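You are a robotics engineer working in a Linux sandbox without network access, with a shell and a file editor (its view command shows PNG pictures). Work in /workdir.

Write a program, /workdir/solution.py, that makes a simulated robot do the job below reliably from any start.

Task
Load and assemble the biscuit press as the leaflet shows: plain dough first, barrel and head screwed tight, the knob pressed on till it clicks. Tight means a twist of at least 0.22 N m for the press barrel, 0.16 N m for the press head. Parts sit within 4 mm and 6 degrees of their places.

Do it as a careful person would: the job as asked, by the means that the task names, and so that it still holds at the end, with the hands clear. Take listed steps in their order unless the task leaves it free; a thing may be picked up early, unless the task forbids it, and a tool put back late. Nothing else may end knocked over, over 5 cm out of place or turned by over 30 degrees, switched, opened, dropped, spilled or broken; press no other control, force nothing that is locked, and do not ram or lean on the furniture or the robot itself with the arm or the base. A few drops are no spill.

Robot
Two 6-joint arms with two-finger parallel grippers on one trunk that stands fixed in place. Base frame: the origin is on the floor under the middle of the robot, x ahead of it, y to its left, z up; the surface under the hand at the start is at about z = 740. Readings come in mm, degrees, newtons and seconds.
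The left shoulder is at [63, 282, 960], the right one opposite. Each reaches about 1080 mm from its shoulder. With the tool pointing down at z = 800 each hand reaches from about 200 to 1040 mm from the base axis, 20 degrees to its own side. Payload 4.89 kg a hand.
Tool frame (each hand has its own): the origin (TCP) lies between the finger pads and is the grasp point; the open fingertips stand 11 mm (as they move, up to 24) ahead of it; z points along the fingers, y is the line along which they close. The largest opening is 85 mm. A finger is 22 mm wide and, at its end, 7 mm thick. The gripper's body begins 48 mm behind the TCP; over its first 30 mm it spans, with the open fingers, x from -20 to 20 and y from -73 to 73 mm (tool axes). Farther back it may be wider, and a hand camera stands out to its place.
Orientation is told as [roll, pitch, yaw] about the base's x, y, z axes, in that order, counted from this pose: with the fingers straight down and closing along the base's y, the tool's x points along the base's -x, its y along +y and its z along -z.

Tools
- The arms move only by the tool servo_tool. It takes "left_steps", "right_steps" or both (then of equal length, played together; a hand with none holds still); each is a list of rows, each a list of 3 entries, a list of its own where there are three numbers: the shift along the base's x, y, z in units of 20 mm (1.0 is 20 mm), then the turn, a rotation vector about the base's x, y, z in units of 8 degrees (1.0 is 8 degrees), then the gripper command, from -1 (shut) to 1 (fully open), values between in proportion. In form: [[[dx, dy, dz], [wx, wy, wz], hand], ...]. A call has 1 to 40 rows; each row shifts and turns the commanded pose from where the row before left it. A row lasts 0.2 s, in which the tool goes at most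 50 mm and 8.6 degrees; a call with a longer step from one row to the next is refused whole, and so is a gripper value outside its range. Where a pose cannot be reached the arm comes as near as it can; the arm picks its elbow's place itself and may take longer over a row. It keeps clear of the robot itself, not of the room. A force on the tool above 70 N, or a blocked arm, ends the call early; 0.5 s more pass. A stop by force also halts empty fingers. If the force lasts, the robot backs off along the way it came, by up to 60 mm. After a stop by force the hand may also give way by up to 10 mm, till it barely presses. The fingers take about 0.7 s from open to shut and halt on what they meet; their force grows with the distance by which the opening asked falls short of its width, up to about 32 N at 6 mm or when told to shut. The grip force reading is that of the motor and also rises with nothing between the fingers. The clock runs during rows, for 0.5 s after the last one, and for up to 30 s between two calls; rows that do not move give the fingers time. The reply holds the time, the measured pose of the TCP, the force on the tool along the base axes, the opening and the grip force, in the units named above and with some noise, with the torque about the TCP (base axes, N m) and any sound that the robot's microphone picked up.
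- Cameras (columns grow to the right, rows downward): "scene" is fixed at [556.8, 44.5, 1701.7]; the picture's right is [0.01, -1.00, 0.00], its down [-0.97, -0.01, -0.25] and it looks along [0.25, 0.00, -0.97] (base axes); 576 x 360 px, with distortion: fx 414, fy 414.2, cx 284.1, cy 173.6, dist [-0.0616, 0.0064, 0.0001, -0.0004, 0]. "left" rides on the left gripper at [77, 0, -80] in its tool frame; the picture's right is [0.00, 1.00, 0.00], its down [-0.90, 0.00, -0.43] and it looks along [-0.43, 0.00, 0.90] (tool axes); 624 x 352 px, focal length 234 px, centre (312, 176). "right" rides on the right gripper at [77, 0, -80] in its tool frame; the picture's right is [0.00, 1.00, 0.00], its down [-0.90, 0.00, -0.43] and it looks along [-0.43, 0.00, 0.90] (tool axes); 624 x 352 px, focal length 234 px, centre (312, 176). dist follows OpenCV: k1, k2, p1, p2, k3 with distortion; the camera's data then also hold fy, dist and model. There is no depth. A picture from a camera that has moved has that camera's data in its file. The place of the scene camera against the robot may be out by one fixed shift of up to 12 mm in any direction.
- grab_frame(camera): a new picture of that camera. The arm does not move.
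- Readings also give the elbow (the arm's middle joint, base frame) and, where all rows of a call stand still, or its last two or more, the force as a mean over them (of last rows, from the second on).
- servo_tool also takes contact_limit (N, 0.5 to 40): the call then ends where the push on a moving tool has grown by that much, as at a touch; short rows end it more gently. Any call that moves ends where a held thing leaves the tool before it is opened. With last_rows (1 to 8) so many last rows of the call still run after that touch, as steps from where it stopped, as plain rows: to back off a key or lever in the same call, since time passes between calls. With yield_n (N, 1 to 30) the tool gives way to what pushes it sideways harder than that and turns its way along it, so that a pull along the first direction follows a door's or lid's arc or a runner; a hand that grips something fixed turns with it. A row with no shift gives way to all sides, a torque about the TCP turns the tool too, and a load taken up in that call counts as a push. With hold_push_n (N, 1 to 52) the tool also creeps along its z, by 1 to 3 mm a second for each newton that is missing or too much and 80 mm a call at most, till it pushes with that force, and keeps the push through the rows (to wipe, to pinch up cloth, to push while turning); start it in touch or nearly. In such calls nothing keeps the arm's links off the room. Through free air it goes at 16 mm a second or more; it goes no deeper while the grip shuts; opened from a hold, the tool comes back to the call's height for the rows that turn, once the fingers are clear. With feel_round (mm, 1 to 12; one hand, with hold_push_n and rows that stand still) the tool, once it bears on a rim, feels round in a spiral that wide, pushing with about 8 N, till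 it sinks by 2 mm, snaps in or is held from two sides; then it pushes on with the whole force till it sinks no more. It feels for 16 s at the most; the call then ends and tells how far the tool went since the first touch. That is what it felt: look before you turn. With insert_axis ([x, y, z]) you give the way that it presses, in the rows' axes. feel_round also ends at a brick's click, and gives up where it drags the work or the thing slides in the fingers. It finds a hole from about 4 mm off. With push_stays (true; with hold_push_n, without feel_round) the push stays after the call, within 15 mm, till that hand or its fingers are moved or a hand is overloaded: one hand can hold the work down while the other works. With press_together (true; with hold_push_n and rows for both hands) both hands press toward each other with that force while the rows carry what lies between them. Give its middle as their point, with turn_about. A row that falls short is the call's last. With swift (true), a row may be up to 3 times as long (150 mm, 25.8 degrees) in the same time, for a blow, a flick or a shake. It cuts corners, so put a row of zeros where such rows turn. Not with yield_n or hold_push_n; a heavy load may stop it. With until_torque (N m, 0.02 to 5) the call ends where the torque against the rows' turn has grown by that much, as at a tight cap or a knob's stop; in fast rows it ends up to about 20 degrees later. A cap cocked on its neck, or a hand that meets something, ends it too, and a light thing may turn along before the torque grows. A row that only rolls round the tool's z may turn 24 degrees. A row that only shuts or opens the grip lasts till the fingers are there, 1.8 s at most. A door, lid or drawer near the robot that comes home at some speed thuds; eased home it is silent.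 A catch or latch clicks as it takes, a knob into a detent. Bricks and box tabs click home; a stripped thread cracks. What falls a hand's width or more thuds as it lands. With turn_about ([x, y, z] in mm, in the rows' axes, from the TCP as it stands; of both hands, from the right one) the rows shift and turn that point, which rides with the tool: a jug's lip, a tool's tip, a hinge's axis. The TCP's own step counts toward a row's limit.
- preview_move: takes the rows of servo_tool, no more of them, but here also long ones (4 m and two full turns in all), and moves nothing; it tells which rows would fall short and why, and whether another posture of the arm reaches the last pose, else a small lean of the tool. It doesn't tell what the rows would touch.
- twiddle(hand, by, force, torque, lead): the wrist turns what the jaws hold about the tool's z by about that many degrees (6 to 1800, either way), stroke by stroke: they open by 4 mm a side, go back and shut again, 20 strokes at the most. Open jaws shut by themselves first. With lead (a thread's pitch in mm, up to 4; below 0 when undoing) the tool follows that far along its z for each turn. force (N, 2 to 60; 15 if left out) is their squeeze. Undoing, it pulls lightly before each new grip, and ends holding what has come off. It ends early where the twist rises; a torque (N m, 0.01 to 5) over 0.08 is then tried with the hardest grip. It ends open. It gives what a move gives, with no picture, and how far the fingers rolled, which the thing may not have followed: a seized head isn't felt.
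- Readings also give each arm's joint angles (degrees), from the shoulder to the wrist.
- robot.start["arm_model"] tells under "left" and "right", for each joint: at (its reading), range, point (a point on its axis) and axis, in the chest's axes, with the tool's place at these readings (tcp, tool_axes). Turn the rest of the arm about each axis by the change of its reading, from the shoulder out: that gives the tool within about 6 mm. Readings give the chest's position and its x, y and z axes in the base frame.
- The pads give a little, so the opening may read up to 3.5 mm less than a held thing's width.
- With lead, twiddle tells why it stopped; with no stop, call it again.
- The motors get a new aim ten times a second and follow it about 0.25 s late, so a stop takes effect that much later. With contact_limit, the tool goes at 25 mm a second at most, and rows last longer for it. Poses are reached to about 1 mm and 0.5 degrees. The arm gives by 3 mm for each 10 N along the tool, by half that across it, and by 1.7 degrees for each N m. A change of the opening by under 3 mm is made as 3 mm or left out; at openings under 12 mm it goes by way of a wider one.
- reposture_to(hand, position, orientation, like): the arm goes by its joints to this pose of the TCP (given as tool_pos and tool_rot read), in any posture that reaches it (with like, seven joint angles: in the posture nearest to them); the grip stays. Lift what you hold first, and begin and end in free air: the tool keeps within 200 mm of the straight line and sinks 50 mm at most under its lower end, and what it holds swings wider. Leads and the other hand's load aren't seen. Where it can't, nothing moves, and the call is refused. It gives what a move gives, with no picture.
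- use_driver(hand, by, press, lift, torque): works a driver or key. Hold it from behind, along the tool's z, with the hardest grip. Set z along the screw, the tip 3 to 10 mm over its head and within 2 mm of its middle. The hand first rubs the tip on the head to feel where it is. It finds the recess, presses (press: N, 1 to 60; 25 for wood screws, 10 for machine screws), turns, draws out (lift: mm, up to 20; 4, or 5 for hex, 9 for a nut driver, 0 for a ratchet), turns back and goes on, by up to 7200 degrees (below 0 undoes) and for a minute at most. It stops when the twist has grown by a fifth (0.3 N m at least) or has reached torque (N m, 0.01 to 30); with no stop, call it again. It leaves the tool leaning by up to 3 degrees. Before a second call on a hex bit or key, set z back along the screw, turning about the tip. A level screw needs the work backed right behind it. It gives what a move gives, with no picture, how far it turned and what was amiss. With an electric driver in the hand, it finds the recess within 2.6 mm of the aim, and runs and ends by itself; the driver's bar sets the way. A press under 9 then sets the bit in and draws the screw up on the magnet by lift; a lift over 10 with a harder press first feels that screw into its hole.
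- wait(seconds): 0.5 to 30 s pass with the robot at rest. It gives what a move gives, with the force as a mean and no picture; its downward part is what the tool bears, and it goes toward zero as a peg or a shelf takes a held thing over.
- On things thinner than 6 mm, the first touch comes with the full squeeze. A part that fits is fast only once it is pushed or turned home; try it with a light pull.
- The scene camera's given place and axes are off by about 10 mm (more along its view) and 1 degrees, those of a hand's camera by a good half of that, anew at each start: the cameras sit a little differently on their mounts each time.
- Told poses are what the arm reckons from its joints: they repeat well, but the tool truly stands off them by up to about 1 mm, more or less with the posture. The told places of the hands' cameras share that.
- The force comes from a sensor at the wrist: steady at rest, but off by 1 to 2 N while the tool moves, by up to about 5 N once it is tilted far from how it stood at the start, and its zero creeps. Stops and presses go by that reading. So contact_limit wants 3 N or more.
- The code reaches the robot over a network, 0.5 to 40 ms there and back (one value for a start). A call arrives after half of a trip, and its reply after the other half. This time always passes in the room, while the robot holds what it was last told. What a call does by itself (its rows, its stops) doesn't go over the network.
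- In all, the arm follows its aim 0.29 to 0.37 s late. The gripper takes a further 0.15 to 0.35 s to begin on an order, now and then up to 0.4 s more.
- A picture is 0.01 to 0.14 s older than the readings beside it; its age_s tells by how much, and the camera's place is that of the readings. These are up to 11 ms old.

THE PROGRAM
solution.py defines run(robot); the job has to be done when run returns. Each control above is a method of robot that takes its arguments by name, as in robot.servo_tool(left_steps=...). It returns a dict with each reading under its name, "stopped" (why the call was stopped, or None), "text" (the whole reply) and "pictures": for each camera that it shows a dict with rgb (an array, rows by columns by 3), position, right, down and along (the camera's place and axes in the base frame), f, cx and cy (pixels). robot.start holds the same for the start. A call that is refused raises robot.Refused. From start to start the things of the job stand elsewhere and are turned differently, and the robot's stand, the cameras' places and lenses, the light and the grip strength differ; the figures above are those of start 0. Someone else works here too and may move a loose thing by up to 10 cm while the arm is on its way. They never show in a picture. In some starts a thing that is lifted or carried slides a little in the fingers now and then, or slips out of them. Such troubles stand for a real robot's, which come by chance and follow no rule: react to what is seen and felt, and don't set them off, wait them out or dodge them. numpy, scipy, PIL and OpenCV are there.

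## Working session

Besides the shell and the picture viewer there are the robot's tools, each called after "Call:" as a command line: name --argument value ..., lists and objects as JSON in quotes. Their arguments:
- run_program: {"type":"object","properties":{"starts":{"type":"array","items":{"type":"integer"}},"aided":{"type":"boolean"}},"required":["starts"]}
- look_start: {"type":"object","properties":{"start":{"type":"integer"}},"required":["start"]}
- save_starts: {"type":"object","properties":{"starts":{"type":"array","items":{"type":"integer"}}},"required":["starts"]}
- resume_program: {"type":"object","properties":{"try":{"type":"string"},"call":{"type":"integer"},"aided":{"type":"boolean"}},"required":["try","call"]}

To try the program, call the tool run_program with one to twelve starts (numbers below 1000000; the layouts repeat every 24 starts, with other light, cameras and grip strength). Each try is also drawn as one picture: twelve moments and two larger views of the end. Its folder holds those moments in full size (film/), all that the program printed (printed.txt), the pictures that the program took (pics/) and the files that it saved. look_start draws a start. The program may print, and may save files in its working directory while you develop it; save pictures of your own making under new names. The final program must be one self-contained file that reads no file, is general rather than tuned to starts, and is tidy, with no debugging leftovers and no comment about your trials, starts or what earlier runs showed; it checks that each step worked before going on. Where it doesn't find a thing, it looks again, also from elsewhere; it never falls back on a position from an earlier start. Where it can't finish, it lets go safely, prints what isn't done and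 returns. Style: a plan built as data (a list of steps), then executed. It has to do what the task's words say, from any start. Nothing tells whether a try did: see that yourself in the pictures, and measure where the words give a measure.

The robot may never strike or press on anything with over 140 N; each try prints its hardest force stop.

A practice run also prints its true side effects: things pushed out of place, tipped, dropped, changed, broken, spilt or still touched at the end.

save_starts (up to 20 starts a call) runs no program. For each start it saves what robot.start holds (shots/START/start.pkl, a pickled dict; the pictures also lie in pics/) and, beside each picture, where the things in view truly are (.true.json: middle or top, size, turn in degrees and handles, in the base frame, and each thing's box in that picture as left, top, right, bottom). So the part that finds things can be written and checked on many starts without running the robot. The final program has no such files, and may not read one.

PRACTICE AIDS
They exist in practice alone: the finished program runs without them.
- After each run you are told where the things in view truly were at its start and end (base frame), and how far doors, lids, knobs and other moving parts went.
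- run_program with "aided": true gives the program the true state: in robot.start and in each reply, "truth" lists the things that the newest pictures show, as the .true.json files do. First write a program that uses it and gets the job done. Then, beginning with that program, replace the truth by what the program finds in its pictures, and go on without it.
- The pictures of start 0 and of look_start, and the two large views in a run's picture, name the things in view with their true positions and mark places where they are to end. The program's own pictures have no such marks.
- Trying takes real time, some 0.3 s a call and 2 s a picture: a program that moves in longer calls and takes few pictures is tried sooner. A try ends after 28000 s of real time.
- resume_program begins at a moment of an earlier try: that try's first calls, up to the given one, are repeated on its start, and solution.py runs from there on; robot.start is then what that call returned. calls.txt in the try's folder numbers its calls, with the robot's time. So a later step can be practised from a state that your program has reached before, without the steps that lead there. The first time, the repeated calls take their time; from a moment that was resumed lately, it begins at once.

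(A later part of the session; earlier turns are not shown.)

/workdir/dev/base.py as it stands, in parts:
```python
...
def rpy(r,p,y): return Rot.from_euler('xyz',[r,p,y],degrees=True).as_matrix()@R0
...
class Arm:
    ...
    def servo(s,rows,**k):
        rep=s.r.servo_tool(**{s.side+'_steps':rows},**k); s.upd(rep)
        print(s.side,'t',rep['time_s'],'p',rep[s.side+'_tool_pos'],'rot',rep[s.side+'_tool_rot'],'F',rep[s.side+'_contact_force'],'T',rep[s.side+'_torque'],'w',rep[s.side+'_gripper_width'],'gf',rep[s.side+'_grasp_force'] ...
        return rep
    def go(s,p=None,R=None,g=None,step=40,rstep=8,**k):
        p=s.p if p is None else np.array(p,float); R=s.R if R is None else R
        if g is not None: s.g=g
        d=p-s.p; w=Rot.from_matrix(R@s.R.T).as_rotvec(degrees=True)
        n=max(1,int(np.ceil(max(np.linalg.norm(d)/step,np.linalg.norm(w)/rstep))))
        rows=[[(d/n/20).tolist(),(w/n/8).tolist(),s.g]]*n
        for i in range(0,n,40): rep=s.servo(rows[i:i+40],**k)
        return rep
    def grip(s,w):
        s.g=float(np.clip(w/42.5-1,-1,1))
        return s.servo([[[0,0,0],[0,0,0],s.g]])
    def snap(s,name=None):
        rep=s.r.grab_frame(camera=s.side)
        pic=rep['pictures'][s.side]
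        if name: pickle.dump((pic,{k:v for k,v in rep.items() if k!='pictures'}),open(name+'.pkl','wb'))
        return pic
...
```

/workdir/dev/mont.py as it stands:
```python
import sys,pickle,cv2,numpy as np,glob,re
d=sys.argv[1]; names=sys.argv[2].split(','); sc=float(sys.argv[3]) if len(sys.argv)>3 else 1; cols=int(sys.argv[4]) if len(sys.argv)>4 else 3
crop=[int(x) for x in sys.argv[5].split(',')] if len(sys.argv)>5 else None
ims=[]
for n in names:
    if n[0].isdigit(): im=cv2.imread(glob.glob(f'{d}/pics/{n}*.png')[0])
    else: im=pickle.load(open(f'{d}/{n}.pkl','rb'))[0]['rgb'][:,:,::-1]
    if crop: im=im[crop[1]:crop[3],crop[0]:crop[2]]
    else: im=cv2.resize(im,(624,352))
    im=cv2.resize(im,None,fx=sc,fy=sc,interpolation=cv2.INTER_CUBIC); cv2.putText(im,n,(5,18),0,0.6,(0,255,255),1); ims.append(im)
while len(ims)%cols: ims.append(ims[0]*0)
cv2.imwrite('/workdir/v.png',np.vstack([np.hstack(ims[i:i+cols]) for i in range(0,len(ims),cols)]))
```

View /workdir/runs/004_start0/film.png

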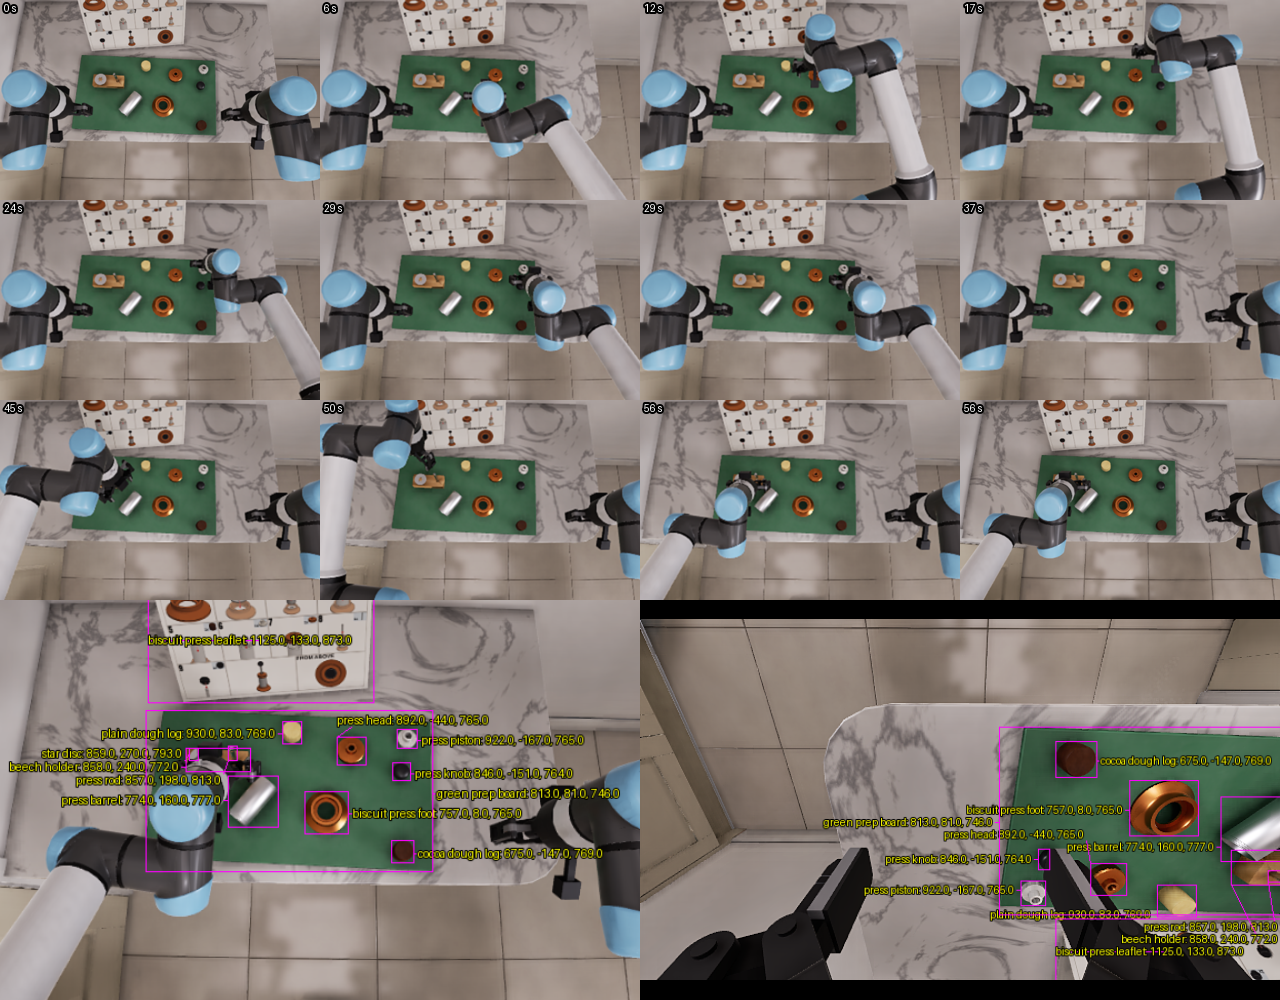

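```bash
cd /workdir; cat >> dev/base.py <<'EOF'
def tip(w): return 11+math.sqrt(57.5**2-(37-(85-w)/2)**2)-44
def truth(robot):
    t=robot.grab_frame(camera='scene')['truth']
    if isinstance(t,dict): t=t.get('things',t)
    return {o['name']:o for o in t}
def show(robot,names=None):
    T=truth(robot)
    for n,o in T.items():
        if names is None or any(k in n for k in names): print('   TRUE',{k:v for k,v in o.items() if k not in('box','size')})
    return T
def still(A,n=2,**k): return A.servo([[[0,0,0],[0,0,0],A.g]]*n,**k)
def extra(rep):
    for l in rep['text'].split('\n'):
        if not any(l.startswith(k) for k in('time_s','left_','right_','chest')): print('   TXT',l)
EOF
cat dev/base.py > solution.py; cat >> solution.py <<'EOF'
def run(robot):
    L=Arm(robot,'left'); R=Arm(robot,'right')
    D=rpy(0,0,0)
    R.go([600,-350,1000],D)
    L.go([700,220,900],D); still(L); still(L,4)
    for i in range(3): L.go([700,220,900],D)
    for w in (85,49,20,0):
        L.grip(w); L.go([700,220,752+tip(w)+8],D); still(L,3)
        extra(L.go([700,220,752+tip(w)-6],D,step=1.5,contact_limit=4)); still(L,3)
        print('expect',752+tip(w))
        L.go([700,220,790],D)
    L.go([700,220,900],D); L.grip(85)
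    L.go([779,-33,900],D); L.go([779,-33,768+tip(62)],D)
    for i in range(2): L.go([779,-33,768+tip(62)],D)
    L.grip(70); extra(L.grip(0)); still(L,4); L.snap('a1')
    extra(L.go([779,-33,820],D,step=5,contact_limit=25)); still(L,4)
    show(robot,['foot'])
    L.go([720,40,820],D)
    extra(L.go([720,40,760+tip(62)],D,step=3,contact_limit=5)); still(L,3)
    L.grip(85); L.go([720,40,900],D)
    show(robot,['foot'])
    print(robot.preview_move(left_steps=[[[15,0,0],[0,0,0],1]])['text'])
EOF
```

```text
(no output)
```

Call:
run_program --starts '[2]' --aided true

```text
start 2: the program ran to its end; ended at 67 s after 51 calls; force stops 0; side effects: none; picture: runs/005_start2/film.png
truly, at the start (base frame, mm): biscuit press foot middle [779.0, -33.0, 765.0], turned -21.0 degrees; star disc middle [854.0, 237.0, 793.0], turned -93.0 degrees; plain dough log middle [669.0, -38.0, 769.0], turned 25.0 degrees; cocoa dough log middle [673.0, -204.0, 769.0], turned -22.0 degrees; press piston middle [772.0, -137.0, 765.0], turned -19.0 degrees; press rod middle [851.0, 167.0, 813.0], turned -93.0 degrees; press barrel middle [768.0, 121.0, 802.0], turned -93.0 degrees; press head middle [907.0, 3.0, 765.0], turned -141.0 degrees; press knob middle [811.0, -246.0, 764.0], turned 17.0 degrees; green prep board middle [805.0, 49.0, 746.0], turned -93.0 degrees; beech holder middle [853.0, 207.0, 772.0], turned -93.0 degrees
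truly, at the end (base frame, mm): biscuit press foot middle [720.0, 41.0, 765.0], turned -21.0 degrees; plain dough log middle [669.0, -38.0, 769.0], turned 25.0 degrees; cocoa dough log middle [673.0, -204.0, 769.0], turned -22.0 degrees; press piston middle [772.0, -137.0, 765.0], turned -19.0 degrees; press rod middle [851.0, 167.0, 813.0], turned -93.0 degrees; press barrel middle [768.0, 121.0, 802.0], turned -93.0 degrees; press head middle [907.0, 3.0, 765.0], turned -141.0 degrees; press knob middle [811.0, -246.0, 764.0], turned 17.0 degrees; green prep board middle [805.0, 49.0, 746.0], turned -93.0 degrees; beech holder middle [853.0, 207.0, 772.0], turned -93.0 degrees; biscuit press leaflet middle [1143.0, 116.0, 873.0], turned -91.0 degrees
 -32.7, 787.2] rot [-0.1, -0.2, 0.0] F [0.4, -1.0, -0.3] T [0.16, 0.06, -0.02] w 84.7 gf 0.0 stop None pics []
left t 48.3 p [779.2, -33.9, 785.9] rot [0.1, 0.3, 0.0] F [0.4, -0.3, 0.1] T [0.04, 0.05, -0.02] w 84.7 gf 0.0 stop None pics []
left t 49.9 p [779.2, -33.9, 785.9] rot [0.1, 0.3, 0.0] F [0.5, -0.4, 0.2] T [0.05, 0.06, -0.02] w 69.9 gf 0.0 stop None pics []
left t 51.9 p [779.3, -32.9, 785.8] rot [0.1, 0.3, 0.0] F [0.7, 0.0, 0.1] T [0.0, 0.08, -0.02] w 63.8 gf 44.7 stop None pics []
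   TXT left joints allow a turn about the tool's z of: [190.0, -150.0]
left t 53.3 p [779.3, -32.9, 785.8] rot [0.1, 0.3, 0.0] F [0.2, 0.3, 2.2] T [-0.21, 0.24, -0.06] w 63.8 gf 44.6 stop None pics []
left t 55.3 p [778.9, -33.3, 820.5] rot [-0.1, -0.2, 0.0] F [0.4, -0.7, -2.8] T [0.1, 0.06, -0.05] w 63.8 gf 44.6 stop None pics []
   TXT left joints allow a turn about the tool's z of: [190.0, -150.0]
left t 56.8 p [778.9, -33.2, 820.3] rot [-0.1, -0.2, 0.0] F [0.5, -0.4, -2.6] T [0.06, 0.08, -0.04] w 63.8 gf 44.7 stop None pics []
   TRUE {'name': 'biscuit press foot', 'centre': [779.0, -33.0, 800.0], 'yaw': -21.0, 'tilt': 1, 'foot_top_z': [786.0, 814.0]}
left t 58.8 p [720.3, 38.9, 818.9] rot [-0.1, -0.1, 0.0] F [1.1, -1.1, -2.0] T [0.16, 0.15, -0.02] w 63.8 gf 44.2 stop None pics []
left t 62.2 p [720.9, 41.0, 786.0] rot [0.0, 0.3, 0.0] F [0.5, -0.5, -1.4] T [0.05, 0.08, -0.01] w 63.8 gf 44.1 stop stopped in row 14 (left hand): the force on the tool changed by as much as was asked; the commanded pose now lies on the row's line, as far along as the tool got pics []
   TXT left joints allow a turn about the tool's z of: [190.0, -150.0]
   TXT stopped in row 14 (left hand): the force on the tool changed by as much as was asked; the commanded pose now lies on the row's line, as far along as the tool got
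left t 64.3 p [720.1, 41.0, 786.1] rot [0.0, 0.3, 0.0] F [0.5, -0.5, -2.3] T [0.05, 0.06, -0.01] w 63.8 gf 44.5 stop None pics []
left t 65.7 p [720.0, 41.0, 786.1] rot [0.0, 0.3, 0.0] F [0.7, -0.5, 0.6] T [0.05, 0.08, 0.0] w 85.1 gf 0.0 stop None pics []
left t 66.9 p [720.0, 40.0, 899.6] rot [0.5, 0.0, 0.0] F [0.9, -1.5, -1.2] T [0.2, 0.14, -0.03] w 85.1 gf 0.1 stop None pics []
   TRUE {'name': 'biscuit press foot', 'centre': [720.0, 41.0, 765.0], 'yaw': -21.0, 'tilt': 0, 'foot_top_z': [752.0, 779.0]}
left hand would fall short: row 1 (row 1: joint 3 at its end (1 is at the shoulder); short by 136.0 mm and 0.0 degrees; no clear posture reaches the last pose from here)
```

```bash
cd /workdir; head -48 runs/005_start2/printed.txt | sed 's/ pics \[\]//; s/stop None//' | cut -c1-150 | grep -v TXT
```

```text
right t 1.4 p [599.9, -349.8, 1000.2] rot [0.1, 0.1, 0.0] F [-0.8, 0.5, 0.4] T [-0.08, -0.1, -0.01] w 85.1 gf 0.0 
left t 3.3 p [699.9, 220.5, 900.4] rot [0.0, 0.1, 0.0] F [0.4, -0.4, 0.6] T [0.07, 0.05, 0.0] w 85.1 gf 0.0 
left t 4.3 p [699.5, 220.5, 900.2] rot [0.0, 0.0, 0.0] F [0.9, -0.5, 0.3] T [0.08, 0.11, 0.01] w 85.1 gf 0.2 
left t 5.7 p [699.5, 220.5, 900.2] rot [0.0, 0.0, 0.0] F [1.0, -0.4, 0.4] T [0.06, 0.13, 0.01] w 85.1 gf 0.0 
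left t 6.5 p [700.1, 219.4, 900.3] rot [0.0, 0.0, 0.0] F [0.4, -0.7, 0.1] T [0.11, 0.05, -0.01] w 85.1 gf 0.1 
left t 7.3 p [700.4, 220.4, 900.2] rot [0.0, 0.0, 0.0] F [0.7, -1.0, -0.2] T [0.13, 0.09, -0.01] w 85.1 gf 0.1 
left t 8.1 p [699.5, 220.5, 899.2] rot [0.0, 0.0, 0.0] F [0.4, -1.3, 0.2] T [0.18, 0.05, 0.0] w 85.1 gf 0.1 
left t 8.9 p [699.5, 220.5, 899.2] rot [0.0, 0.0, 0.0] F [0.7, -1.2, 0.3] T [0.16, 0.1, -0.02] w 85.1 gf 0.0 
left t 10.3 p [699.9, 219.7, 771.6] rot [0.0, 0.0, 0.0] F [0.4, -1.1, -0.1] T [0.15, 0.05, -0.01] w 85.1 gf 0.0 
left t 11.6 p [699.8, 219.9, 771.4] rot [0.0, 0.0, 0.0] F [0.8, -0.8, 0.2] T [0.1, 0.11, 0.0] w 85.1 gf 0.0 
left t 13.9 p [700.0, 219.9, 762.9] rot [0.0, 0.0, 0.0] F [0.9, -0.4, 0.0] T [0.04, 0.1, 0.0] w 85.1 gf 0.7 stop stopped in row 9 (left hand): the for
left t 15.1 p [700.1, 219.9, 762.9] rot [0.0, 0.0, 0.0] F [0.5, -0.4, -0.3] T [0.06, 0.07, -0.01] w 85.1 gf 0.8 
expect 763.0142022533636
left t 15.9 p [700.0, 219.9, 789.4] rot [0.0, 0.0, 0.0] F [0.7, -0.8, 0.0] T [0.12, 0.08, -0.02] w 85.1 gf 0.2 
left t 17.3 p [700.0, 219.9, 789.7] rot [0.0, 0.0, 0.0] F [0.4, -0.7, 0.1] T [0.09, 0.03, -0.02] w 49.0 gf 0.0 
left t 18.1 p [700.0, 219.6, 781.6] rot [0.0, 0.0, 0.0] F [0.3, -0.9, 0.8] T [0.11, 0.06, -0.01] w 49.0 gf 0.1 
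left t 19.4 p [700.0, 219.6, 781.7] rot [0.0, 0.0, 0.0] F [0.3, -0.8, 0.8] T [0.1, 0.04, 0.0] w 49.0 gf 0.0 
left t 21.7 p [699.9, 219.6, 773.4] rot [0.0, 0.0, 0.0] F [0.4, -0.6, 1.2] T [0.07, 0.1, -0.01] w 49.0 gf 0.1 stop stopped in row 9 (left hand): the f
left t 22.9 p [699.9, 219.6, 773.4] rot [0.0, 0.0, 0.0] F [0.6, -0.6, 0.3] T [0.07, 0.1, -0.01] w 49.0 gf 0.2 
expect 773.2701575453766
left t 23.8 p [699.8, 220.5, 789.5] rot [0.0, 0.0, 0.0] F [0.0, -0.6, -1.0] T [0.08, -0.02, -0.03] w 49.0 gf 0.0 
left t 25.2 p [699.8, 220.4, 789.9] rot [0.0, 0.0, 0.0] F [-0.1, -0.9, -0.8] T [0.11, -0.02, -0.02] w 20.5 gf 0.0 
left t 26.0 p [700.2, 219.9, 784.0] rot [0.0, -0.1, 0.0] F [1.1, -0.8, 0.2] T [0.11, 0.13, -0.03] w 20.5 gf 0.1 
left t 27.2 p [700.4, 220.2, 783.8] rot [0.0, 0.0, 0.0] F [1.1, -0.6, 0.3] T [0.08, 0.15, -0.02] w 20.5 gf 0.0 
left t 29.3 p [700.4, 220.1, 776.2] rot [0.0, 0.0, 0.0] F [0.6, -0.8, 1.2] T [0.14, 0.11, -0.01] w 20.5 gf 0.3 stop stopped in row 8 (left hand): the 
left t 30.5 p [700.4, 220.1, 776.2] rot [0.0, 0.0, 0.0] F [0.5, -0.9, 0.5] T [0.13, 0.08, -0.01] w 20.5 gf 0.1 
expect 776.323642591866
left t 31.3 p [699.9, 220.0, 789.7] rot [0.0, 0.0, 0.0] F [0.5, -1.0, 0.1] T [0.14, 0.05, -0.03] w 20.5 gf 0.1 
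left t 32.5 p [699.9, 220.0, 789.9] rot [0.0, 0.0, 0.0] F [0.4, -0.9, 0.0] T [0.11, 0.04, -0.03] w 0.0 gf 33.3 
left t 33.4 p [700.3, 220.0, 784.3] rot [0.0, -0.1, 0.0] F [0.8, -1.2, 0.0] T [0.17, 0.13, -0.01] w 0.0 gf 32.7 
left t 34.6 p [700.2, 220.0, 784.3] rot [0.0, 0.0, 0.0] F [0.8, -1.1, -0.1] T [0.16, 0.12, -0.01] w 0.0 gf 33.2 
left t 36.7 p [700.0, 219.9, 775.9] rot [0.0, 0.0, 0.0] F [1.2, -1.4, 0.6] T [0.2, 0.13, 0.0] w 0.0 gf 35.0 stop stopped in row 8 (left hand): the for
left t 37.9 p [700.0, 219.9, 775.9] rot [0.0, 0.0, 0.0] F [0.8, -1.1, 0.7] T [0.16, 0.09, 0.0] w 0.0 gf 33.0 
expect 776.2363520850167
left t 38.7 p [699.8, 220.1, 789.7] rot [0.0, -0.1, 0.0] F [1.1, -0.6, -0.1] T [0.07, 0.15, -0.04] w 0.0 gf 33.0 
left t 39.9 p [700.3, 219.8, 900.5] rot [0.0, -0.1, 0.0] F [0.3, -0.6, -0.8] T [0.08, 0.02, -0.04] w 0.0 gf 32.9 
left t 41.7 p [700.3, 219.7, 900.7] rot [0.0, -0.1, 0.0] F [0.4, -0.8, -0.7] T [0.11, 0.02, -0.03] w 84.7 gf 0.1 
left t 44.6 p [779.2, -32.3, 899.4] rot [-0.1, -0.1, 0.0] F [0.5, -0.7, -0.3] T [0.1, 0.07, 0.0] w 84.7 gf 0.0 
left t 46.6 p [778.0, -33.6, 787.1] rot [0.1, 0.3, 0.0] F [0.5, -0.8, -0.2] T [0.12, 0.08, 0.0] w 84.7 gf 0.0 
left t 47.5 p [779.4, -32.7, 787.2] rot [-0.1, -0.2, 0.0] F [0.4, -1.0, -0.3] T [0.16, 0.06, -0.02] w 84.7 gf 0.0 
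```

```bash
cd /workdir; cat > dev/base.py <<'EOF'
import numpy as np, cv2, math, pickle
from scipy.spatial.transform import Rotation as Rot
R0=np.diag([-1.,1.,-1.])
def rpy(r,p,y): return Rot.from_euler('xyz',[r,p,y],degrees=True).as_matrix()@R0
def rv(v): return Rot.from_rotvec(np.asarray(v,float),degrees=True).as_matrix()
def tip(w): return 11+math.sqrt(57.5**2-(37-(85-w)/2)**2)-44
def down(y): return rpy(0,0,y)
class Arm:
    def __init__(s,robot,side):
        s.r=robot; s.side=side
        s.upd(robot.start); s.cp=s.p.copy(); s.cR=s.R.copy()
        s.g=-1.0 if robot.start[side+'_grasp_force']>8 else float(np.clip(s.w/42.5-1,-1,1))
    def upd(s,rep):
        s.last=rep; s.p=np.array(rep[s.side+'_tool_pos'],float); s.R=rpy(*rep[s.side+'_tool_rot']); s.w=rep[s.side+'_gripper_width']
        return rep
    def log(s,rep,tag=''):
        print(s.side[0],tag,rep['time_s'],'p',rep[s.side+'_tool_pos'],'r',rep[s.side+'_tool_rot'],'F',rep[s.side+'_contact_force'],'T',rep[s.side+'_torque'],'w',rep[s.side+'_gripper_width'],'gf',rep[s.side+'_grasp_force'])
        for l in rep['text'].split('\n'):
            if l and not any(l.startswith(k) for k in('time_s','left_','right_','chest','left joints','right joints')): print('   TXT',l[:400])
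    def sync(s): s.cp=s.p.copy(); s.cR=s.R.copy()
    def servo(s,rows,tag='',**k):
        rep=s.r.servo_tool(**{s.side+'_steps':rows},**k); s.upd(rep)
        for d,w,g in rows: s.cp=s.cp+np.array(d)*20; s.cR=rv(np.array(w)*8)@s.cR
        if rep['stopped'] or 'hold_push_n' in k or 'yield_n' in k or np.linalg.norm(s.cp-s.p)>8: s.sync()
        if tag or rep['stopped'] or k: s.log(rep,tag)
        return rep
    def go(s,p=None,R=None,g=None,step=40,rstep=8,**k):
        p=s.cp if p is None else np.array(p,float); R=s.cR if R is None else R
        if g is not None: s.g=g
        d=p-s.cp; w=Rot.from_matrix(R@s.cR.T).as_rotvec(degrees=True)
        n=max(1,int(np.ceil(max(np.linalg.norm(d)/step,np.linalg.norm(w)/rstep))))
        rows=[[(d/n/20).tolist(),(w/n/8).tolist(),s.g]]*n
        for i in range(0,n,40):
            rep=s.servo(rows[i:i+40],**k)
            if rep['stopped']: break
        return rep
    def fine(s,p,R,tol=0.25,n=5):
        p=np.array(p,float); s.go(p,R); es=[]
        for i in range(n):
            e=p-s.p; w=Rot.from_matrix(R@s.R.T).as_rotvec(degrees=True); es.append(np.round(e,1).tolist())
            if np.linalg.norm(e[:2])<tol and abs(e[2])<0.5: break
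            s.r.servo_tool; s.servo([[(e*0.6/20).tolist(),(w*0.4/8).tolist(),s.g]]); s.cp=p.copy(); s.cR=R.copy()
        print('  fine',es,s.last[s.side+'_tool_rot'])
    def dz(s,d,**k): return s.go(s.cp+[0,0,d],**k)
    def grip(s,w,tag=''):
        s.g=float(np.clip(w/42.5-1,-1,1))
        return s.servo([[[0,0,0],[0,0,0],s.g]],tag=tag)
    def still(s,n=3,tag='still',**k): return s.servo([[[0,0,0],[0,0,0],s.g]]*n,tag=tag,**k)
    def twiddle(s,**k):
        rep=s.r.twiddle(hand=s.side,**k); s.upd(rep); s.sync(); s.log(rep,'twiddle'); s.g=float(np.clip(s.w/42.5-1,-1,1)); return rep
    def snap(s,name=None):
        rep=s.r.grab_frame(camera=s.side)
        pic=rep['pictures'][s.side]
        if name: pickle.dump((pic,{k:v for k,v in rep.items() if k!='pictures'}),open(name+'.pkl','wb'))
        return pic
    def over(s,xy,yaw,z=960):
        if s.cp[2]<z-1: s.go([s.cp[0],s.cp[1],z])
        s.go([xy[0],xy[1],z],down(yaw))
CAM=np.array([77.,0,-80]); ALONG=np.array([-0.4315,0,0.9021])
def truth(robot,cam='scene'):
    t=robot.grab_frame(camera=cam)['truth']
    if isinstance(t,dict): t=t.get('things',t)
    return {o['name']:o for o in t}
def show(robot,names=None,cam='scene'):
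    T=truth(robot,cam)
    for n,o in T.items():
        if names is None or any(k in n for k in names): print('   TRUE',{k:v for k,v in o.items() if k not in('box','size')})
    return T
EOF
cat dev/base.py > solution.py; cat >> solution.py <<'EOF'
def run(robot):
    L=Arm(robot,'left'); R=Arm(robot,'right')
    R.go([600,-350,1000],down(0))
    F=[765,0]
    L.over([779,-33],0,900); L.go([779,-33,768+tip(64)]); L.grip(0,'foot'); L.dz(5)
    L.fine([*F,773+tip(64)],down(0)); L.dz(-8,step=1.5,contact_limit=4); L.grip(80)
    L.go([*F,769+tip(64)]); L.fine([*F,769+tip(64)],down(-90)); L.grip(0,'foot'); L.still(); L.grip(80,'open')
    L.over(F,-90); L.over([854,237],-90); L.grip(58); L.go([854,237,830]); L.snap('a1')
    L.fine([854,237,794+tip(49)],down(-90)); L.grip(54); L.dz(-6,step=1,contact_limit=3); z=L.p[2]-tip(L.w); print('holder top',z)
    L.fine([854,237,z+0.2+tip(49)],down(-90)); L.grip(45,'disc'); L.still(); L.dz(20,step=5); L.still(); L.snap('a2')
    show(robot,['disc','foot'],'left')
    L.over(F,-90,900); L.fine([*F,783+tip(49)],down(-90)); L.snap('a3'); show(robot,['disc','foot'],'left')
    L.dz(-8,step=1,contact_limit=3); L.grip(56,'rel'); L.dz(30); L.snap('a4'); show(robot,['disc','foot'],'left')
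    L.over([768,121],0,900); L.grip(75); L.fine([768,121,845],down(0)); L.grip(0,'barrel'); L.dz(40); L.still()
    L.fine([*F,880],down(0)); L.snap('a5'); show(robot,['barrel','foot'],'left')
    L.dz(-30,step=1.5,contact_limit=5); L.still(); show(robot,['barrel','foot'],'left')
EOF
```

```text
(no output)
```

Call:
run_program --starts '[2]' --aided true

```text
start 2: the program ran to its end; ended at 83 s after 77 calls; force stops 0; side effects: press barrel is still touched; picture: runs/006_start2/film.png
truly, at the start (base frame, mm): biscuit press foot middle [779.0, -33.0, 765.0], turned -21.0 degrees; star disc middle [854.0, 237.0, 793.0], turned -93.0 degrees; plain dough log middle [669.0, -38.0, 769.0], turned 25.0 degrees; cocoa dough log middle [673.0, -204.0, 769.0], turned -22.0 degrees; press piston middle [772.0, -137.0, 765.0], turned -19.0 degrees; press rod middle [851.0, 167.0, 813.0], turned -93.0 degrees; press barrel middle [768.0, 121.0, 802.0], turned -93.0 degrees; press head middle [907.0, 3.0, 765.0], turned -141.0 degrees; press knob middle [811.0, -246.0, 764.0], turned 17.0 degrees; green prep board middle [805.0, 49.0, 746.0], turned -93.0 degrees; beech holder middle [853.0, 207.0, 772.0], turned -93.0 degrees
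truly, at the end (base frame, mm): biscuit press foot middle [765.0, 0.0, 766.0], turned -21.0 degrees; star disc middle [764.0, 0.0, 769.0], turned -94.0 degrees; plain dough log middle [669.0, -38.0, 769.0], turned 25.0 degrees; cocoa dough log middle [673.0, -204.0, 769.0], turned -22.0 degrees; press piston middle [772.0, -137.0, 765.0], turned -19.0 degrees; press rod middle [851.0, 167.0, 813.0], turned -93.0 degrees; press barrel middle [765.0, 0.0, 828.0], turned -93.0 degrees; press head middle [907.0, 3.0, 765.0], turned -141.0 degrees; press knob middle [811.0, -246.0, 764.0], turned 17.0 degrees; green prep board middle [805.0, 49.0, 746.0], turned -93.0 degrees; beech holder middle [853.0, 207.0, 772.0], turned -93.0 degrees; biscuit press leaflet middle [1143.0, 116.0, 873.0], turned -91.0 degrees
f 17.4
   TRUE {'name': 'biscuit press foot', 'centre': [765.0, -1.0, 765.0], 'yaw': -21.0, 'tilt': 0, 'foot_top_z': [752.0, 779.0]}
   TRUE {'name': 'star disc', 'centre': [854.0, 237.0, 813.0], 'yaw': -93.0, 'tilt': 0, 'foot_top_z': [811.0, 814.0]}
  fine [[-0.5, 0.1, -0.8], [-0.4, 0.0, -0.4], [0.7, -0.3, 0.7], [-0.5, 0.3, 0.7], [-0.2, 0.2, -0.3]] [-0.1, -0.3, -90.0]
   TRUE {'name': 'biscuit press foot', 'centre': [765.0, -1.0, 765.0], 'yaw': -21.0, 'tilt': 0, 'foot_top_z': [752.0, 779.0]}
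   TRUE {'name': 'star disc', 'centre': [764.0, 0.0, 787.0], 'yaw': -93.0, 'tilt': 0, 'foot_top_z': [785.0, 788.0]}
l  61.9 p [764.6, 0.1, 800.5] r [-0.1, -0.3, -90.0] F [0.5, -1.2, 0.6] T [0.15, 0.07, -0.01] w 48.3 gf 17.3
   TXT stopped in row 8 (left hand): the force on the tool changed by as much as was asked; the commanded pose now lies on the row's line, as far along as the tool got
l rel 63.1 p [764.6, 0.1, 800.5] r [-0.1, -0.3, -90.0] F [0.6, -1.0, -0.6] T [0.12, 0.08, -0.01] w 56.6 gf 0.0
   TRUE {'name': 'biscuit press foot', 'centre': [765.0, -1.0, 765.0], 'yaw': -21.0, 'tilt': 0, 'foot_top_z': [752.0, 779.0]}
   TRUE {'name': 'star disc', 'centre': [764.0, -1.0, 769.0], 'yaw': -94.0, 'tilt': 0, 'foot_top_z': [768.0, 770.0]}
  fine [[-0.3, -0.4, -0.1], [-0.4, -0.4, -0.1], [-0.4, -0.4, -0.1], [0.0, 0.8, 0.5], [0.7, -0.4, -0.2]] [-0.1, 0.1, 0.0]
l barrel 76.3 p [768.4, 121.2, 845.3] r [-0.1, 0.1, 0.0] F [0.6, -0.8, 0.0] T [0.13, 0.09, -0.02] w 48.6 gf 44.3
l still 78.3 p [768.0, 121.0, 884.5] r [-0.1, 0.1, 0.0] F [0.2, -0.6, -0.9] T [0.09, 0.03, -0.04] w 48.6 gf 44.1
  fine [[0.1, -0.1, 0.0]] [-0.1, 0.1, 0.0]
   TRUE {'name': 'biscuit press foot', 'centre': [765.0, -1.0, 765.0], 'yaw': -21.0, 'tilt': 0, 'foot_top_z': [752.0, 779.0]}
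   TRUE {'name': 'press barrel', 'centre': [765.0, 0.0, 837.0], 'yaw': -93.0, 'tilt': 0, 'foot_top_z': [787.0, 887.0]}
l  82.1 p [764.8, 0.5, 871.3] r [-0.1, -0.1, 0.0] F [0.2, 0.0, 0.6] T [0.03, 0.01, 0.0] w 48.6 gf 44.3
   TXT stopped in row 9 (left hand): the force on the tool changed by as much as was asked; the commanded pose now lies on the row's line, as far along as the tool got
l still 83.3 p [764.8, 0.5, 871.3] r [-0.1, -0.1, 0.0] F [0.1, 0.3, 0.3] T [0.0, 0.0, 0.0] w 48.6 gf 43.9
   TRUE {'name': 'biscuit press foot', 'centre': [765.0, 0.0, 766.0], 'yaw': -21.0, 'tilt': 0, 'foot_top_z': [752.0, 779.0]}
   TRUE {'name': 'press barrel', 'centre': [765.0, 0.0, 828.0], 'yaw': -93.0, 'tilt': 0, 'foot_top_z': [778.0, 878.0]}
```

```bash
cd /workdir; head -16 runs/006_start2/printed.txt | cut -c1-170; python3 dev/mont.py runs/006_start2 a1,a2,a3,a4,a5 1.6 5 202,112,422,352
```

```text
l foot 8.8 p [778.7, -32.8, 786.4] r [-0.1, -0.1, 0.0] F [0.9, 0.3, 2.4] T [0.14, 0.2, -0.01] w 63.8 gf 44.7
  fine [[0.9, 0.0, 1.1], [-0.6, -0.3, -0.6], [0.8, 0.5, 0.7], [-0.7, -0.4, -0.4], [-0.6, -0.4, -0.4]] [-0.1, 0.0, 0.0]
l  16.4 p [764.2, -0.4, 786.4] r [-0.1, 0.0, 0.0] F [0.6, -0.6, -2.2] T [0.08, 0.06, 0.01] w 63.8 gf 44.9
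   TXT stopped in row 6 (left hand): the force on the tool changed by as much as was asked; the commanded pose now lies on the row's line, as far along as the tool got
  fine [[-0.3, -0.2, 0.1], [-0.3, -0.2, 0.2], [-0.3, -0.2, 0.2], [-0.3, -0.2, 0.2], [1.1, 0.1, -0.5]] [0.2, -0.1, -89.9]
l foot 27.9 p [764.7, -0.5, 787.1] r [0.0, -0.1, -89.9] F [-0.6, 0.3, 1.9] T [-0.03, -0.01, -0.01] w 63.8 gf 44.1
l still 29.1 p [764.7, -0.5, 787.1] r [0.0, -0.1, -89.9] F [-0.1, 0.0, 1.1] T [-0.01, 0.04, -0.04] w 63.8 gf 44.0
l open 30.3 p [764.7, -0.5, 787.1] r [0.0, -0.1, -89.9] F [0.9, -0.4, 0.2] T [0.04, 0.11, -0.03] w 80.6 gf 0.0
  fine [[-0.2, -0.1, 0.3]] [0.0, 0.2, -90.0]
l  41.7 p [854.2, 237.0, 809.6] r [0.0, 0.2, -90.0] F [0.4, -0.8, 0.3] T [0.12, 0.06, 0.01] w 54.3 gf 0.1
holder top 789.3315524911792
  fine [[-0.4, -0.1, 0.2], [-0.4, -0.1, 0.2], [-0.4, -0.1, 0.2], [0.8, -0.5, -0.7], [0.3, 1.0, 0.5]] [-0.1, -0.3, -90.0]
l disc 47.8 p [854.2, 237.5, 811.5] r [-0.1, -0.3, -90.0] F [0.5, -0.8, 0.3] T [0.1, 0.06, -0.04] w 48.3 gf 16.8
l still 49.0 p [854.2, 237.5, 811.5] r [-0.1, -0.3, -90.0] F [0.4, -0.9, 0.0] T [0.1, 0.04, -0.03] w 48.3 gf 16.8
l still 51.6 p [854.1, 237.3, 831.1] r [-0.1, -0.3, -90.0] F [0.9, -0.4, 0.2] T [0.04, 0.13, -0.03] w 48.3 gf 17.4
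   TRUE {'name': 'biscuit press foot', 'centre': [765.0, -1.0, 765.0], 'yaw': -21.0, 'tilt': 0, 'foot_top_z': [752.0, 779.0]}
```

View /workdir/v.png

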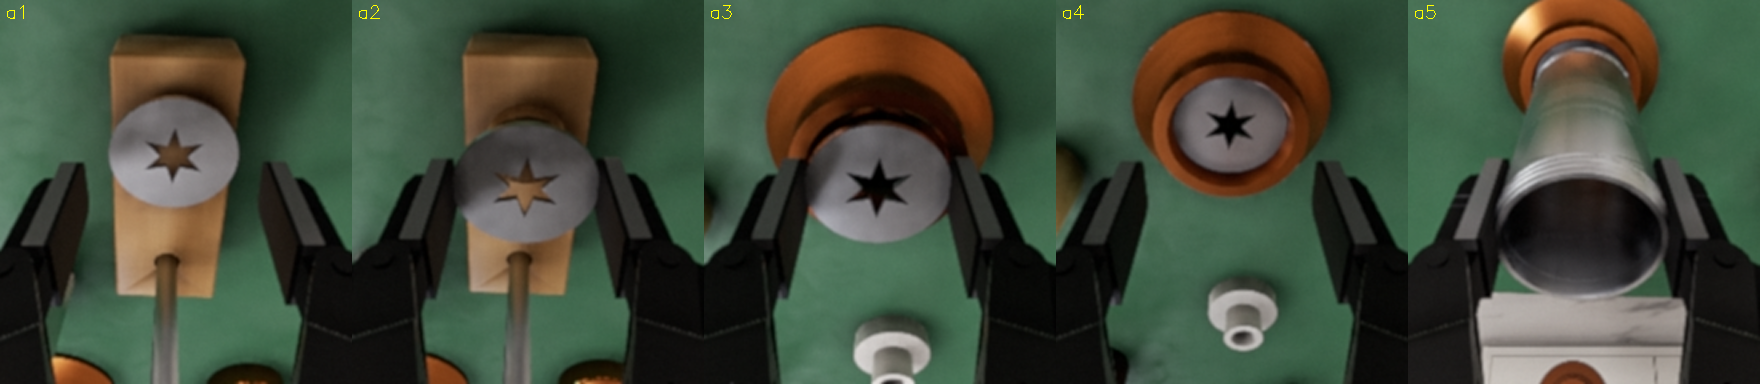

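```bash
cd /workdir; cat dev/base.py > solution.py; cat >> solution.py <<'EOF'
def run(robot):
    L=Arm(robot,'left'); R=Arm(robot,'right')
    L.still(5,hold_push_n=8); show(robot,['barrel','foot'],'left')
    for k in range(3):
        for i in range(2):
            L.servo([[[0,0,0],[0,0,-1],-1]]*8,hold_push_n=8,until_torque=0.3,tag='turn'); L.still(3)
        show(robot,['barrel','foot'],'left')
        L.grip(60); L.go(R=down(60)); L.grip(0)
        L.servo([[[0,0,0],[0,0,-1],-1]]*8,hold_push_n=8,until_torque=0.3,tag='turn')
    show(robot,['barrel','foot'],'left')
    L.twiddle(by=720,force=30,torque=0.35,lead=3)
    show(robot,['barrel','foot'],'left')
EOF
```

```text
(no output)
```

Call:
resume_program --try "runs/006_start2" --call 77 --aided true

```text
start 2: the program ran to its end; ended at 184 s after 32 calls; force stops 0; side effects: none; picture: runs/007_start2/film.png
truly, at the start (base frame, mm): biscuit press foot middle [779.0, -33.0, 765.0], turned -21.0 degrees; star disc middle [854.0, 237.0, 793.0], turned -93.0 degrees; plain dough log middle [669.0, -38.0, 769.0], turned 25.0 degrees; cocoa dough log middle [673.0, -204.0, 769.0], turned -22.0 degrees; press piston middle [772.0, -137.0, 765.0], turned -19.0 degrees; press rod middle [851.0, 167.0, 813.0], turned -93.0 degrees; press barrel middle [768.0, 121.0, 802.0], turned -93.0 degrees; press head middle [907.0, 3.0, 765.0], turned -141.0 degrees; press knob middle [811.0, -246.0, 764.0], turned 17.0 degrees; green prep board middle [805.0, 49.0, 746.0], turned -93.0 degrees; beech holder middle [853.0, 207.0, 772.0], turned -93.0 degrees
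truly, at the end (base frame, mm): biscuit press foot middle [762.0, -7.0, 765.0], turned -77.0 degrees; plain dough log middle [669.0, -38.0, 769.0], turned 25.0 degrees; cocoa dough log middle [673.0, -204.0, 769.0], turned -22.0 degrees; press piston middle [772.0, -137.0, 765.0], turned -19.0 degrees; press rod middle [851.0, 167.0, 813.0], turned -93.0 degrees; press barrel middle [762.0, -7.0, 822.0], turned 139.0 degrees; press head middle [907.0, 3.0, 765.0], turned -141.0 degrees; press knob middle [811.0, -246.0, 764.0], turned 17.0 degrees; green prep board middle [805.0, 49.0, 746.0], turned -93.0 degrees; beech holder middle [853.0, 207.0, 772.0], turned -93.0 degrees; biscuit press leaflet middle [1143.0, 116.0, 873.0], turned -91.0 degrees
3.2] F [0.7, 1.4, 3.3] T [0.07, 0.09, -0.04] w 48.6 gf 44.5
   TRUE {'name': 'biscuit press foot', 'centre': [764.0, -1.0, 766.0], 'yaw': -21.0, 'tilt': 0, 'foot_top_z': [752.0, 779.0]}
   TRUE {'name': 'press barrel', 'centre': [764.0, -1.0, 827.0], 'yaw': 139.0, 'tilt': 0, 'foot_top_z': [777.0, 877.0]}
l turn 109.3 p [763.9, -3.2, 866.9] r [-0.3, -0.1, 162.7] F [1.8, 1.3, 1.4] T [0.04, 0.22, -0.01] w 48.6 gf 44.0
   TXT left hand out of reach, approached as far as the arm can: row 1 (row 1: joint 6 at its end (1 is at the shoulder); short by 0.0 mm and 7.0 degrees)
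l turn 110.1 p [763.9, -3.2, 866.9] r [-0.3, -0.1, 162.7] F [1.3, 1.2, 2.4] T [0.12, 0.18, -0.01] w 48.6 gf 43.7
   TXT left hand out of reach, approached as far as the arm can: row 1 (row 1: joint 6 at its end (1 is at the shoulder); short by 0.0 mm and 8.0 degrees)
l still 111.3 p [763.9, -3.3, 866.9] r [-0.3, -0.1, 162.7] F [1.5, 1.5, 2.5] T [0.08, 0.21, 0.0] w 48.6 gf 43.7
l turn 112.1 p [763.9, -3.3, 866.9] r [-0.3, -0.1, 162.7] F [1.5, 1.3, 2.3] T [0.1, 0.18, -0.01] w 48.6 gf 43.3
   TXT left hand out of reach, approached as far as the arm can: row 1 (row 1: joint 6 at its end (1 is at the shoulder); short by 0.0 mm and 8.0 degrees)
l still 113.3 p [763.9, -3.3, 866.9] r [-0.3, -0.1, 162.7] F [1.6, 1.0, 2.4] T [0.14, 0.21, 0.0] w 48.6 gf 43.5
   TRUE {'name': 'biscuit press foot', 'centre': [764.0, -3.0, 765.0], 'yaw': -22.0, 'tilt': 0, 'foot_top_z': [752.0, 779.0]}
   TRUE {'name': 'press barrel', 'centre': [764.0, -3.0, 827.0], 'yaw': 139.0, 'tilt': 0, 'foot_top_z': [777.0, 877.0]}
l turn 118.0 p [763.2, -4.5, 866.8] r [-0.7, -0.1, 162.7] F [0.6, 1.1, 3.1] T [-0.04, 0.13, -0.02] w 48.6 gf 44.7
   TXT left hand out of reach, approached as far as the arm can: row 1 (row 1: joint 6 at its end (1 is at the shoulder); short by 0.0 mm and 7.0 degrees)
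   TRUE {'name': 'biscuit press foot', 'centre': [764.0, -4.0, 766.0], 'yaw': -22.0, 'tilt': 0, 'foot_top_z': [752.0, 780.0]}
   TRUE {'name': 'press barrel', 'centre': [764.0, -4.0, 827.0], 'yaw': 139.0, 'tilt': 0, 'foot_top_z': [777.0, 878.0]}
l twiddle 184.4 p [763.2, -6.8, 864.8] r [0.9, 0.0, -17.5] F [0.8, -0.1, 0.5] T [0.0, 0.13, -0.01] w 73.3 gf 0.1
   TXT fingers rolled: 720.0
   TXT strokes: 6
   TRUE {'name': 'biscuit press foot', 'centre': [762.0, -7.0, 765.0], 'yaw': -77.0, 'tilt': 0, 'foot_top_z': [752.0, 779.0]}
   TRUE {'name': 'press barrel', 'centre': [762.0, -7.0, 822.0], 'yaw': 139.0, 'tilt': 0, 'foot_top_z': [772.0, 872.0]}
```

```bash
cd /workdir; head -16 runs/007_start2/printed.txt | cut -c1-170; tail -5 runs/007_start2/calls.txt
cat dev/base.py > solution.py; cat >> solution.py <<'EOF'
def run(robot):
    L=Arm(robot,'left'); R=Arm(robot,'right')
    L.grip(62); L.servo([[[0,0,0],[0,0,2.5],L.g]]*8); L.go([762,-7,864]); L.grip(0,'g')
    L.still(5,hold_push_n=15)
    for i in range(12):
        rep=L.servo([[[0,0,0],[0,0,-0.5],-1]]*6,hold_push_n=15,until_torque=0.35,tag='turn')
        if i%3==2 or rep['stopped']: show(robot,['barrel','foot'],'left')
        if rep['stopped']: break
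    L.still(4)
EOF
```

```text
l still 84.9 p [764.7, 0.4, 871.2] r [-0.1, -0.1, 0.0] F [-1.1, 0.5, 6.2] T [0.07, 0.07, 0.0] w 48.6 gf 44.3
   TRUE {'name': 'biscuit press foot', 'centre': [765.0, 0.0, 765.0], 'yaw': -21.0, 'tilt': 0, 'foot_top_z': [752.0, 779.0]}
   TRUE {'name': 'press barrel', 'centre': [765.0, 0.0, 828.0], 'yaw': -93.0, 'tilt': 0, 'foot_top_z': [778.0, 878.0]}
l turn 87.1 p [764.7, 0.5, 870.7] r [-0.1, -0.1, -64.2] F [0.0, -0.5, 5.1] T [0.16, 0.21, 0.03] w 48.6 gf 44.2
l still 88.3 p [764.7, 0.5, 870.7] r [-0.1, -0.1, -64.2] F [-0.1, -0.3, 5.4] T [0.13, 0.21, 0.02] w 48.6 gf 44.0
l turn 90.5 p [765.0, 0.8, 870.4] r [-0.1, -0.1, -127.9] F [-0.5, -0.2, 5.6] T [0.15, 0.18, 0.04] w 48.6 gf 44.1
l still 91.8 p [765.0, 0.8, 870.4] r [-0.1, -0.1, -127.9] F [-0.5, -0.2, 5.5] T [0.15, 0.18, 0.03] w 48.6 gf 44.2
   TRUE {'name': 'biscuit press foot', 'centre': [765.0, 0.0, 765.0], 'yaw': -21.0, 'tilt': 0, 'foot_top_z': [752.0, 779.0]}
   TRUE {'name': 'press barrel', 'centre': [765.0, 0.0, 827.0], 'yaw': 139.0, 'tilt': 0, 'foot_top_z': [777.0, 877.0]}
l turn 100.4 p [764.4, -1.2, 867.3] r [-0.2, -0.1, 163.2] F [0.4, -0.8, 3.2] T [0.07, 0.1, -0.03] w 48.6 gf 44.4
   TXT left hand out of reach, approached as far as the arm can: row 1 (row 1: joint 6 at its end (1 is at the shoulder); short by 0.0 mm and 8.0 degrees)
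l turn 101.2 p [764.4, -1.3, 867.3] r [-0.3, -0.1, 163.2] F [0.8, 1.6, 3.4] T [0.08, 0.1, -0.03] w 48.6 gf 44.7
   TXT left hand out of reach, approached as far as the arm can: row 1 (row 1: joint 6 at its end (1 is at the shoulder); short by 0.0 mm and 8.0 degrees)
l still 102.4 p [764.4, -1.4, 867.3] r [-0.3, -0.1, 163.2] F [0.9, 1.3, 3.3] T [0.09, 0.13, -0.03] w 48.6 gf 44.9
l turn 103.2 p [764.4, -1.4, 867.3] r [-0.3, -0.1, 163.2] F [1.2, 1.2, 3.4] T [0.1, 0.15, -0.03] w 48.6 gf 44.6
   TXT left hand out of reach, approached as far as the arm can: row 1 (row 1: joint 6 at its end (1 is at the shoulder); short by 0.0 mm and 8.0 degrees)
105 117.2 s servo_tool
106 118.0 s servo_tool
107 118.0 s grab_frame
108 184.4 s twiddle
109 184.4 s grab_frame
```

Call:
resume_program --try "runs/007_start2" --call 109 --aided true

```text
start 2: the program ran to its end; ended at 216 s after 22 calls; force stops 0; side effects: press barrel is still touched; picture: runs/008_start2/film.png
truly, at the start (base frame, mm): biscuit press foot middle [779.0, -33.0, 765.0], turned -21.0 degrees; star disc middle [854.0, 237.0, 793.0], turned -93.0 degrees; plain dough log middle [669.0, -38.0, 769.0], turned 25.0 degrees; cocoa dough log middle [673.0, -204.0, 769.0], turned -22.0 degrees; press piston middle [772.0, -137.0, 765.0], turned -19.0 degrees; press rod middle [851.0, 167.0, 813.0], turned -93.0 degrees; press barrel middle [768.0, 121.0, 802.0], turned -93.0 degrees; press head middle [907.0, 3.0, 765.0], turned -141.0 degrees; press knob middle [811.0, -246.0, 764.0], turned 17.0 degrees; green prep board middle [805.0, 49.0, 746.0], turned -93.0 degrees; beech holder middle [853.0, 207.0, 772.0], turned -93.0 degrees
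truly, at the end (base frame, mm): biscuit press foot middle [762.0, -7.0, 765.0], turned -77.0 degrees; plain dough log middle [669.0, -38.0, 769.0], turned 25.0 degrees; cocoa dough log middle [673.0, -204.0, 769.0], turned -22.0 degrees; press piston middle [772.0, -137.0, 765.0], turned -19.0 degrees; press rod middle [851.0, 167.0, 813.0], turned -93.0 degrees; press barrel middle [762.0, -7.0, 820.0], turned -150.0 degrees; press head middle [907.0, 3.0, 765.0], turned -141.0 degrees; press knob middle [811.0, -246.0, 764.0], turned 17.0 degrees; green prep board middle [805.0, 49.0, 746.0], turned -93.0 degrees; beech holder middle [853.0, 206.0, 772.0], turned -93.0 degrees; biscuit press leaflet middle [1143.0, 116.0, 873.0], turned -91.0 degrees
5] F [-2.1, 1.4, 16.1] T [0.16, 0.21, 0.0] w 48.6 gf 44.8
l turn 194.1 p [762.3, -6.6, 864.2] r [0.5, 0.2, 118.6] F [-2.4, 2.0, 14.0] T [0.05, 0.01, 0.01] w 48.6 gf 44.2
l turn 195.9 p [762.5, -6.6, 864.0] r [0.5, 0.1, 94.4] F [1.2, 0.2, 14.9] T [0.13, 0.11, -0.01] w 48.6 gf 44.6
l turn 197.7 p [762.6, -6.5, 863.7] r [0.4, 0.1, 70.4] F [0.9, 0.7, 15.6] T [0.08, 0.06, 0.0] w 48.6 gf 44.3
   TRUE {'name': 'biscuit press foot', 'centre': [762.0, -7.0, 765.0], 'yaw': -77.0, 'tilt': 0, 'foot_top_z': [752.0, 779.0]}
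   TRUE {'name': 'press barrel', 'centre': [762.0, -7.0, 822.0], 'yaw': 66.0, 'tilt': 0, 'foot_top_z': [772.0, 872.0]}
l turn 199.6 p [762.7, -6.6, 863.5] r [0.3, 0.1, 46.6] F [1.6, 0.4, 15.7] T [0.11, 0.22, 0.02] w 48.6 gf 44.1
l turn 201.4 p [762.8, -6.9, 863.3] r [0.3, 0.0, 22.7] F [0.7, 1.3, 15.6] T [-0.23, 0.13, 0.02] w 48.6 gf 44.5
l turn 203.2 p [762.8, -7.3, 863.2] r [0.3, -0.3, -1.7] F [0.0, 1.2, 14.4] T [-0.23, 0.09, 0.03] w 48.6 gf 44.3
   TRUE {'name': 'biscuit press foot', 'centre': [762.0, -7.0, 765.0], 'yaw': -77.0, 'tilt': 0, 'foot_top_z': [752.0, 779.0]}
   TRUE {'name': 'press barrel', 'centre': [762.0, -7.0, 821.0], 'yaw': -6.0, 'tilt': 0, 'foot_top_z': [771.0, 871.0]}
l turn 205.0 p [762.7, -7.4, 863.1] r [0.3, -0.3, -25.5] F [0.2, 0.9, 13.2] T [-0.18, 0.07, 0.01] w 48.6 gf 44.2
l turn 206.9 p [762.5, -7.5, 862.9] r [0.4, -0.4, -49.6] F [2.6, -2.4, 15.1] T [0.02, 0.44, 0.0] w 48.6 gf 44.6
l turn 208.7 p [762.4, -7.5, 862.7] r [0.4, -0.3, -73.6] F [1.8, -2.1, 13.5] T [-0.08, 0.27, 0.03] w 48.6 gf 43.7
   TRUE {'name': 'biscuit press foot', 'centre': [762.0, -7.0, 765.0], 'yaw': -77.0, 'tilt': 0, 'foot_top_z': [752.0, 779.0]}
   TRUE {'name': 'press barrel', 'centre': [762.0, -7.0, 821.0], 'yaw': -78.0, 'tilt': 0, 'foot_top_z': [771.0, 871.0]}
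l turn 210.5 p [762.2, -7.5, 862.6] r [0.5, -0.2, -97.6] F [-0.6, -0.8, 15.7] T [-0.05, 0.43, 0.02] w 48.6 gf 44.5
l turn 212.3 p [762.0, -7.4, 862.4] r [0.5, -0.1, -121.4] F [-1.0, -1.5, 15.8] T [0.2, 0.37, 0.0] w 48.6 gf 44.5
l turn 214.2 p [762.0, -7.2, 862.2] r [0.6, -0.1, -145.2] F [-1.5, 1.1, 14.7] T [0.17, 0.2, 0.07] w 48.6 gf 44.2
   TRUE {'name': 'biscuit press foot', 'centre': [762.0, -7.0, 765.0], 'yaw': -77.0, 'tilt': 0, 'foot_top_z': [752.0, 779.0]}
   TRUE {'name': 'press barrel', 'centre': [762.0, -7.0, 820.0], 'yaw': -150.0, 'tilt': 0, 'foot_top_z': [770.0, 870.0]}
l still 215.6 p [762.0, -7.2, 862.2] r [0.6, -0.1, -145.3] F [-1.2, 1.6, 14.7] T [0.09, 0.2, 0.05] w 48.6 gf 44.2
```

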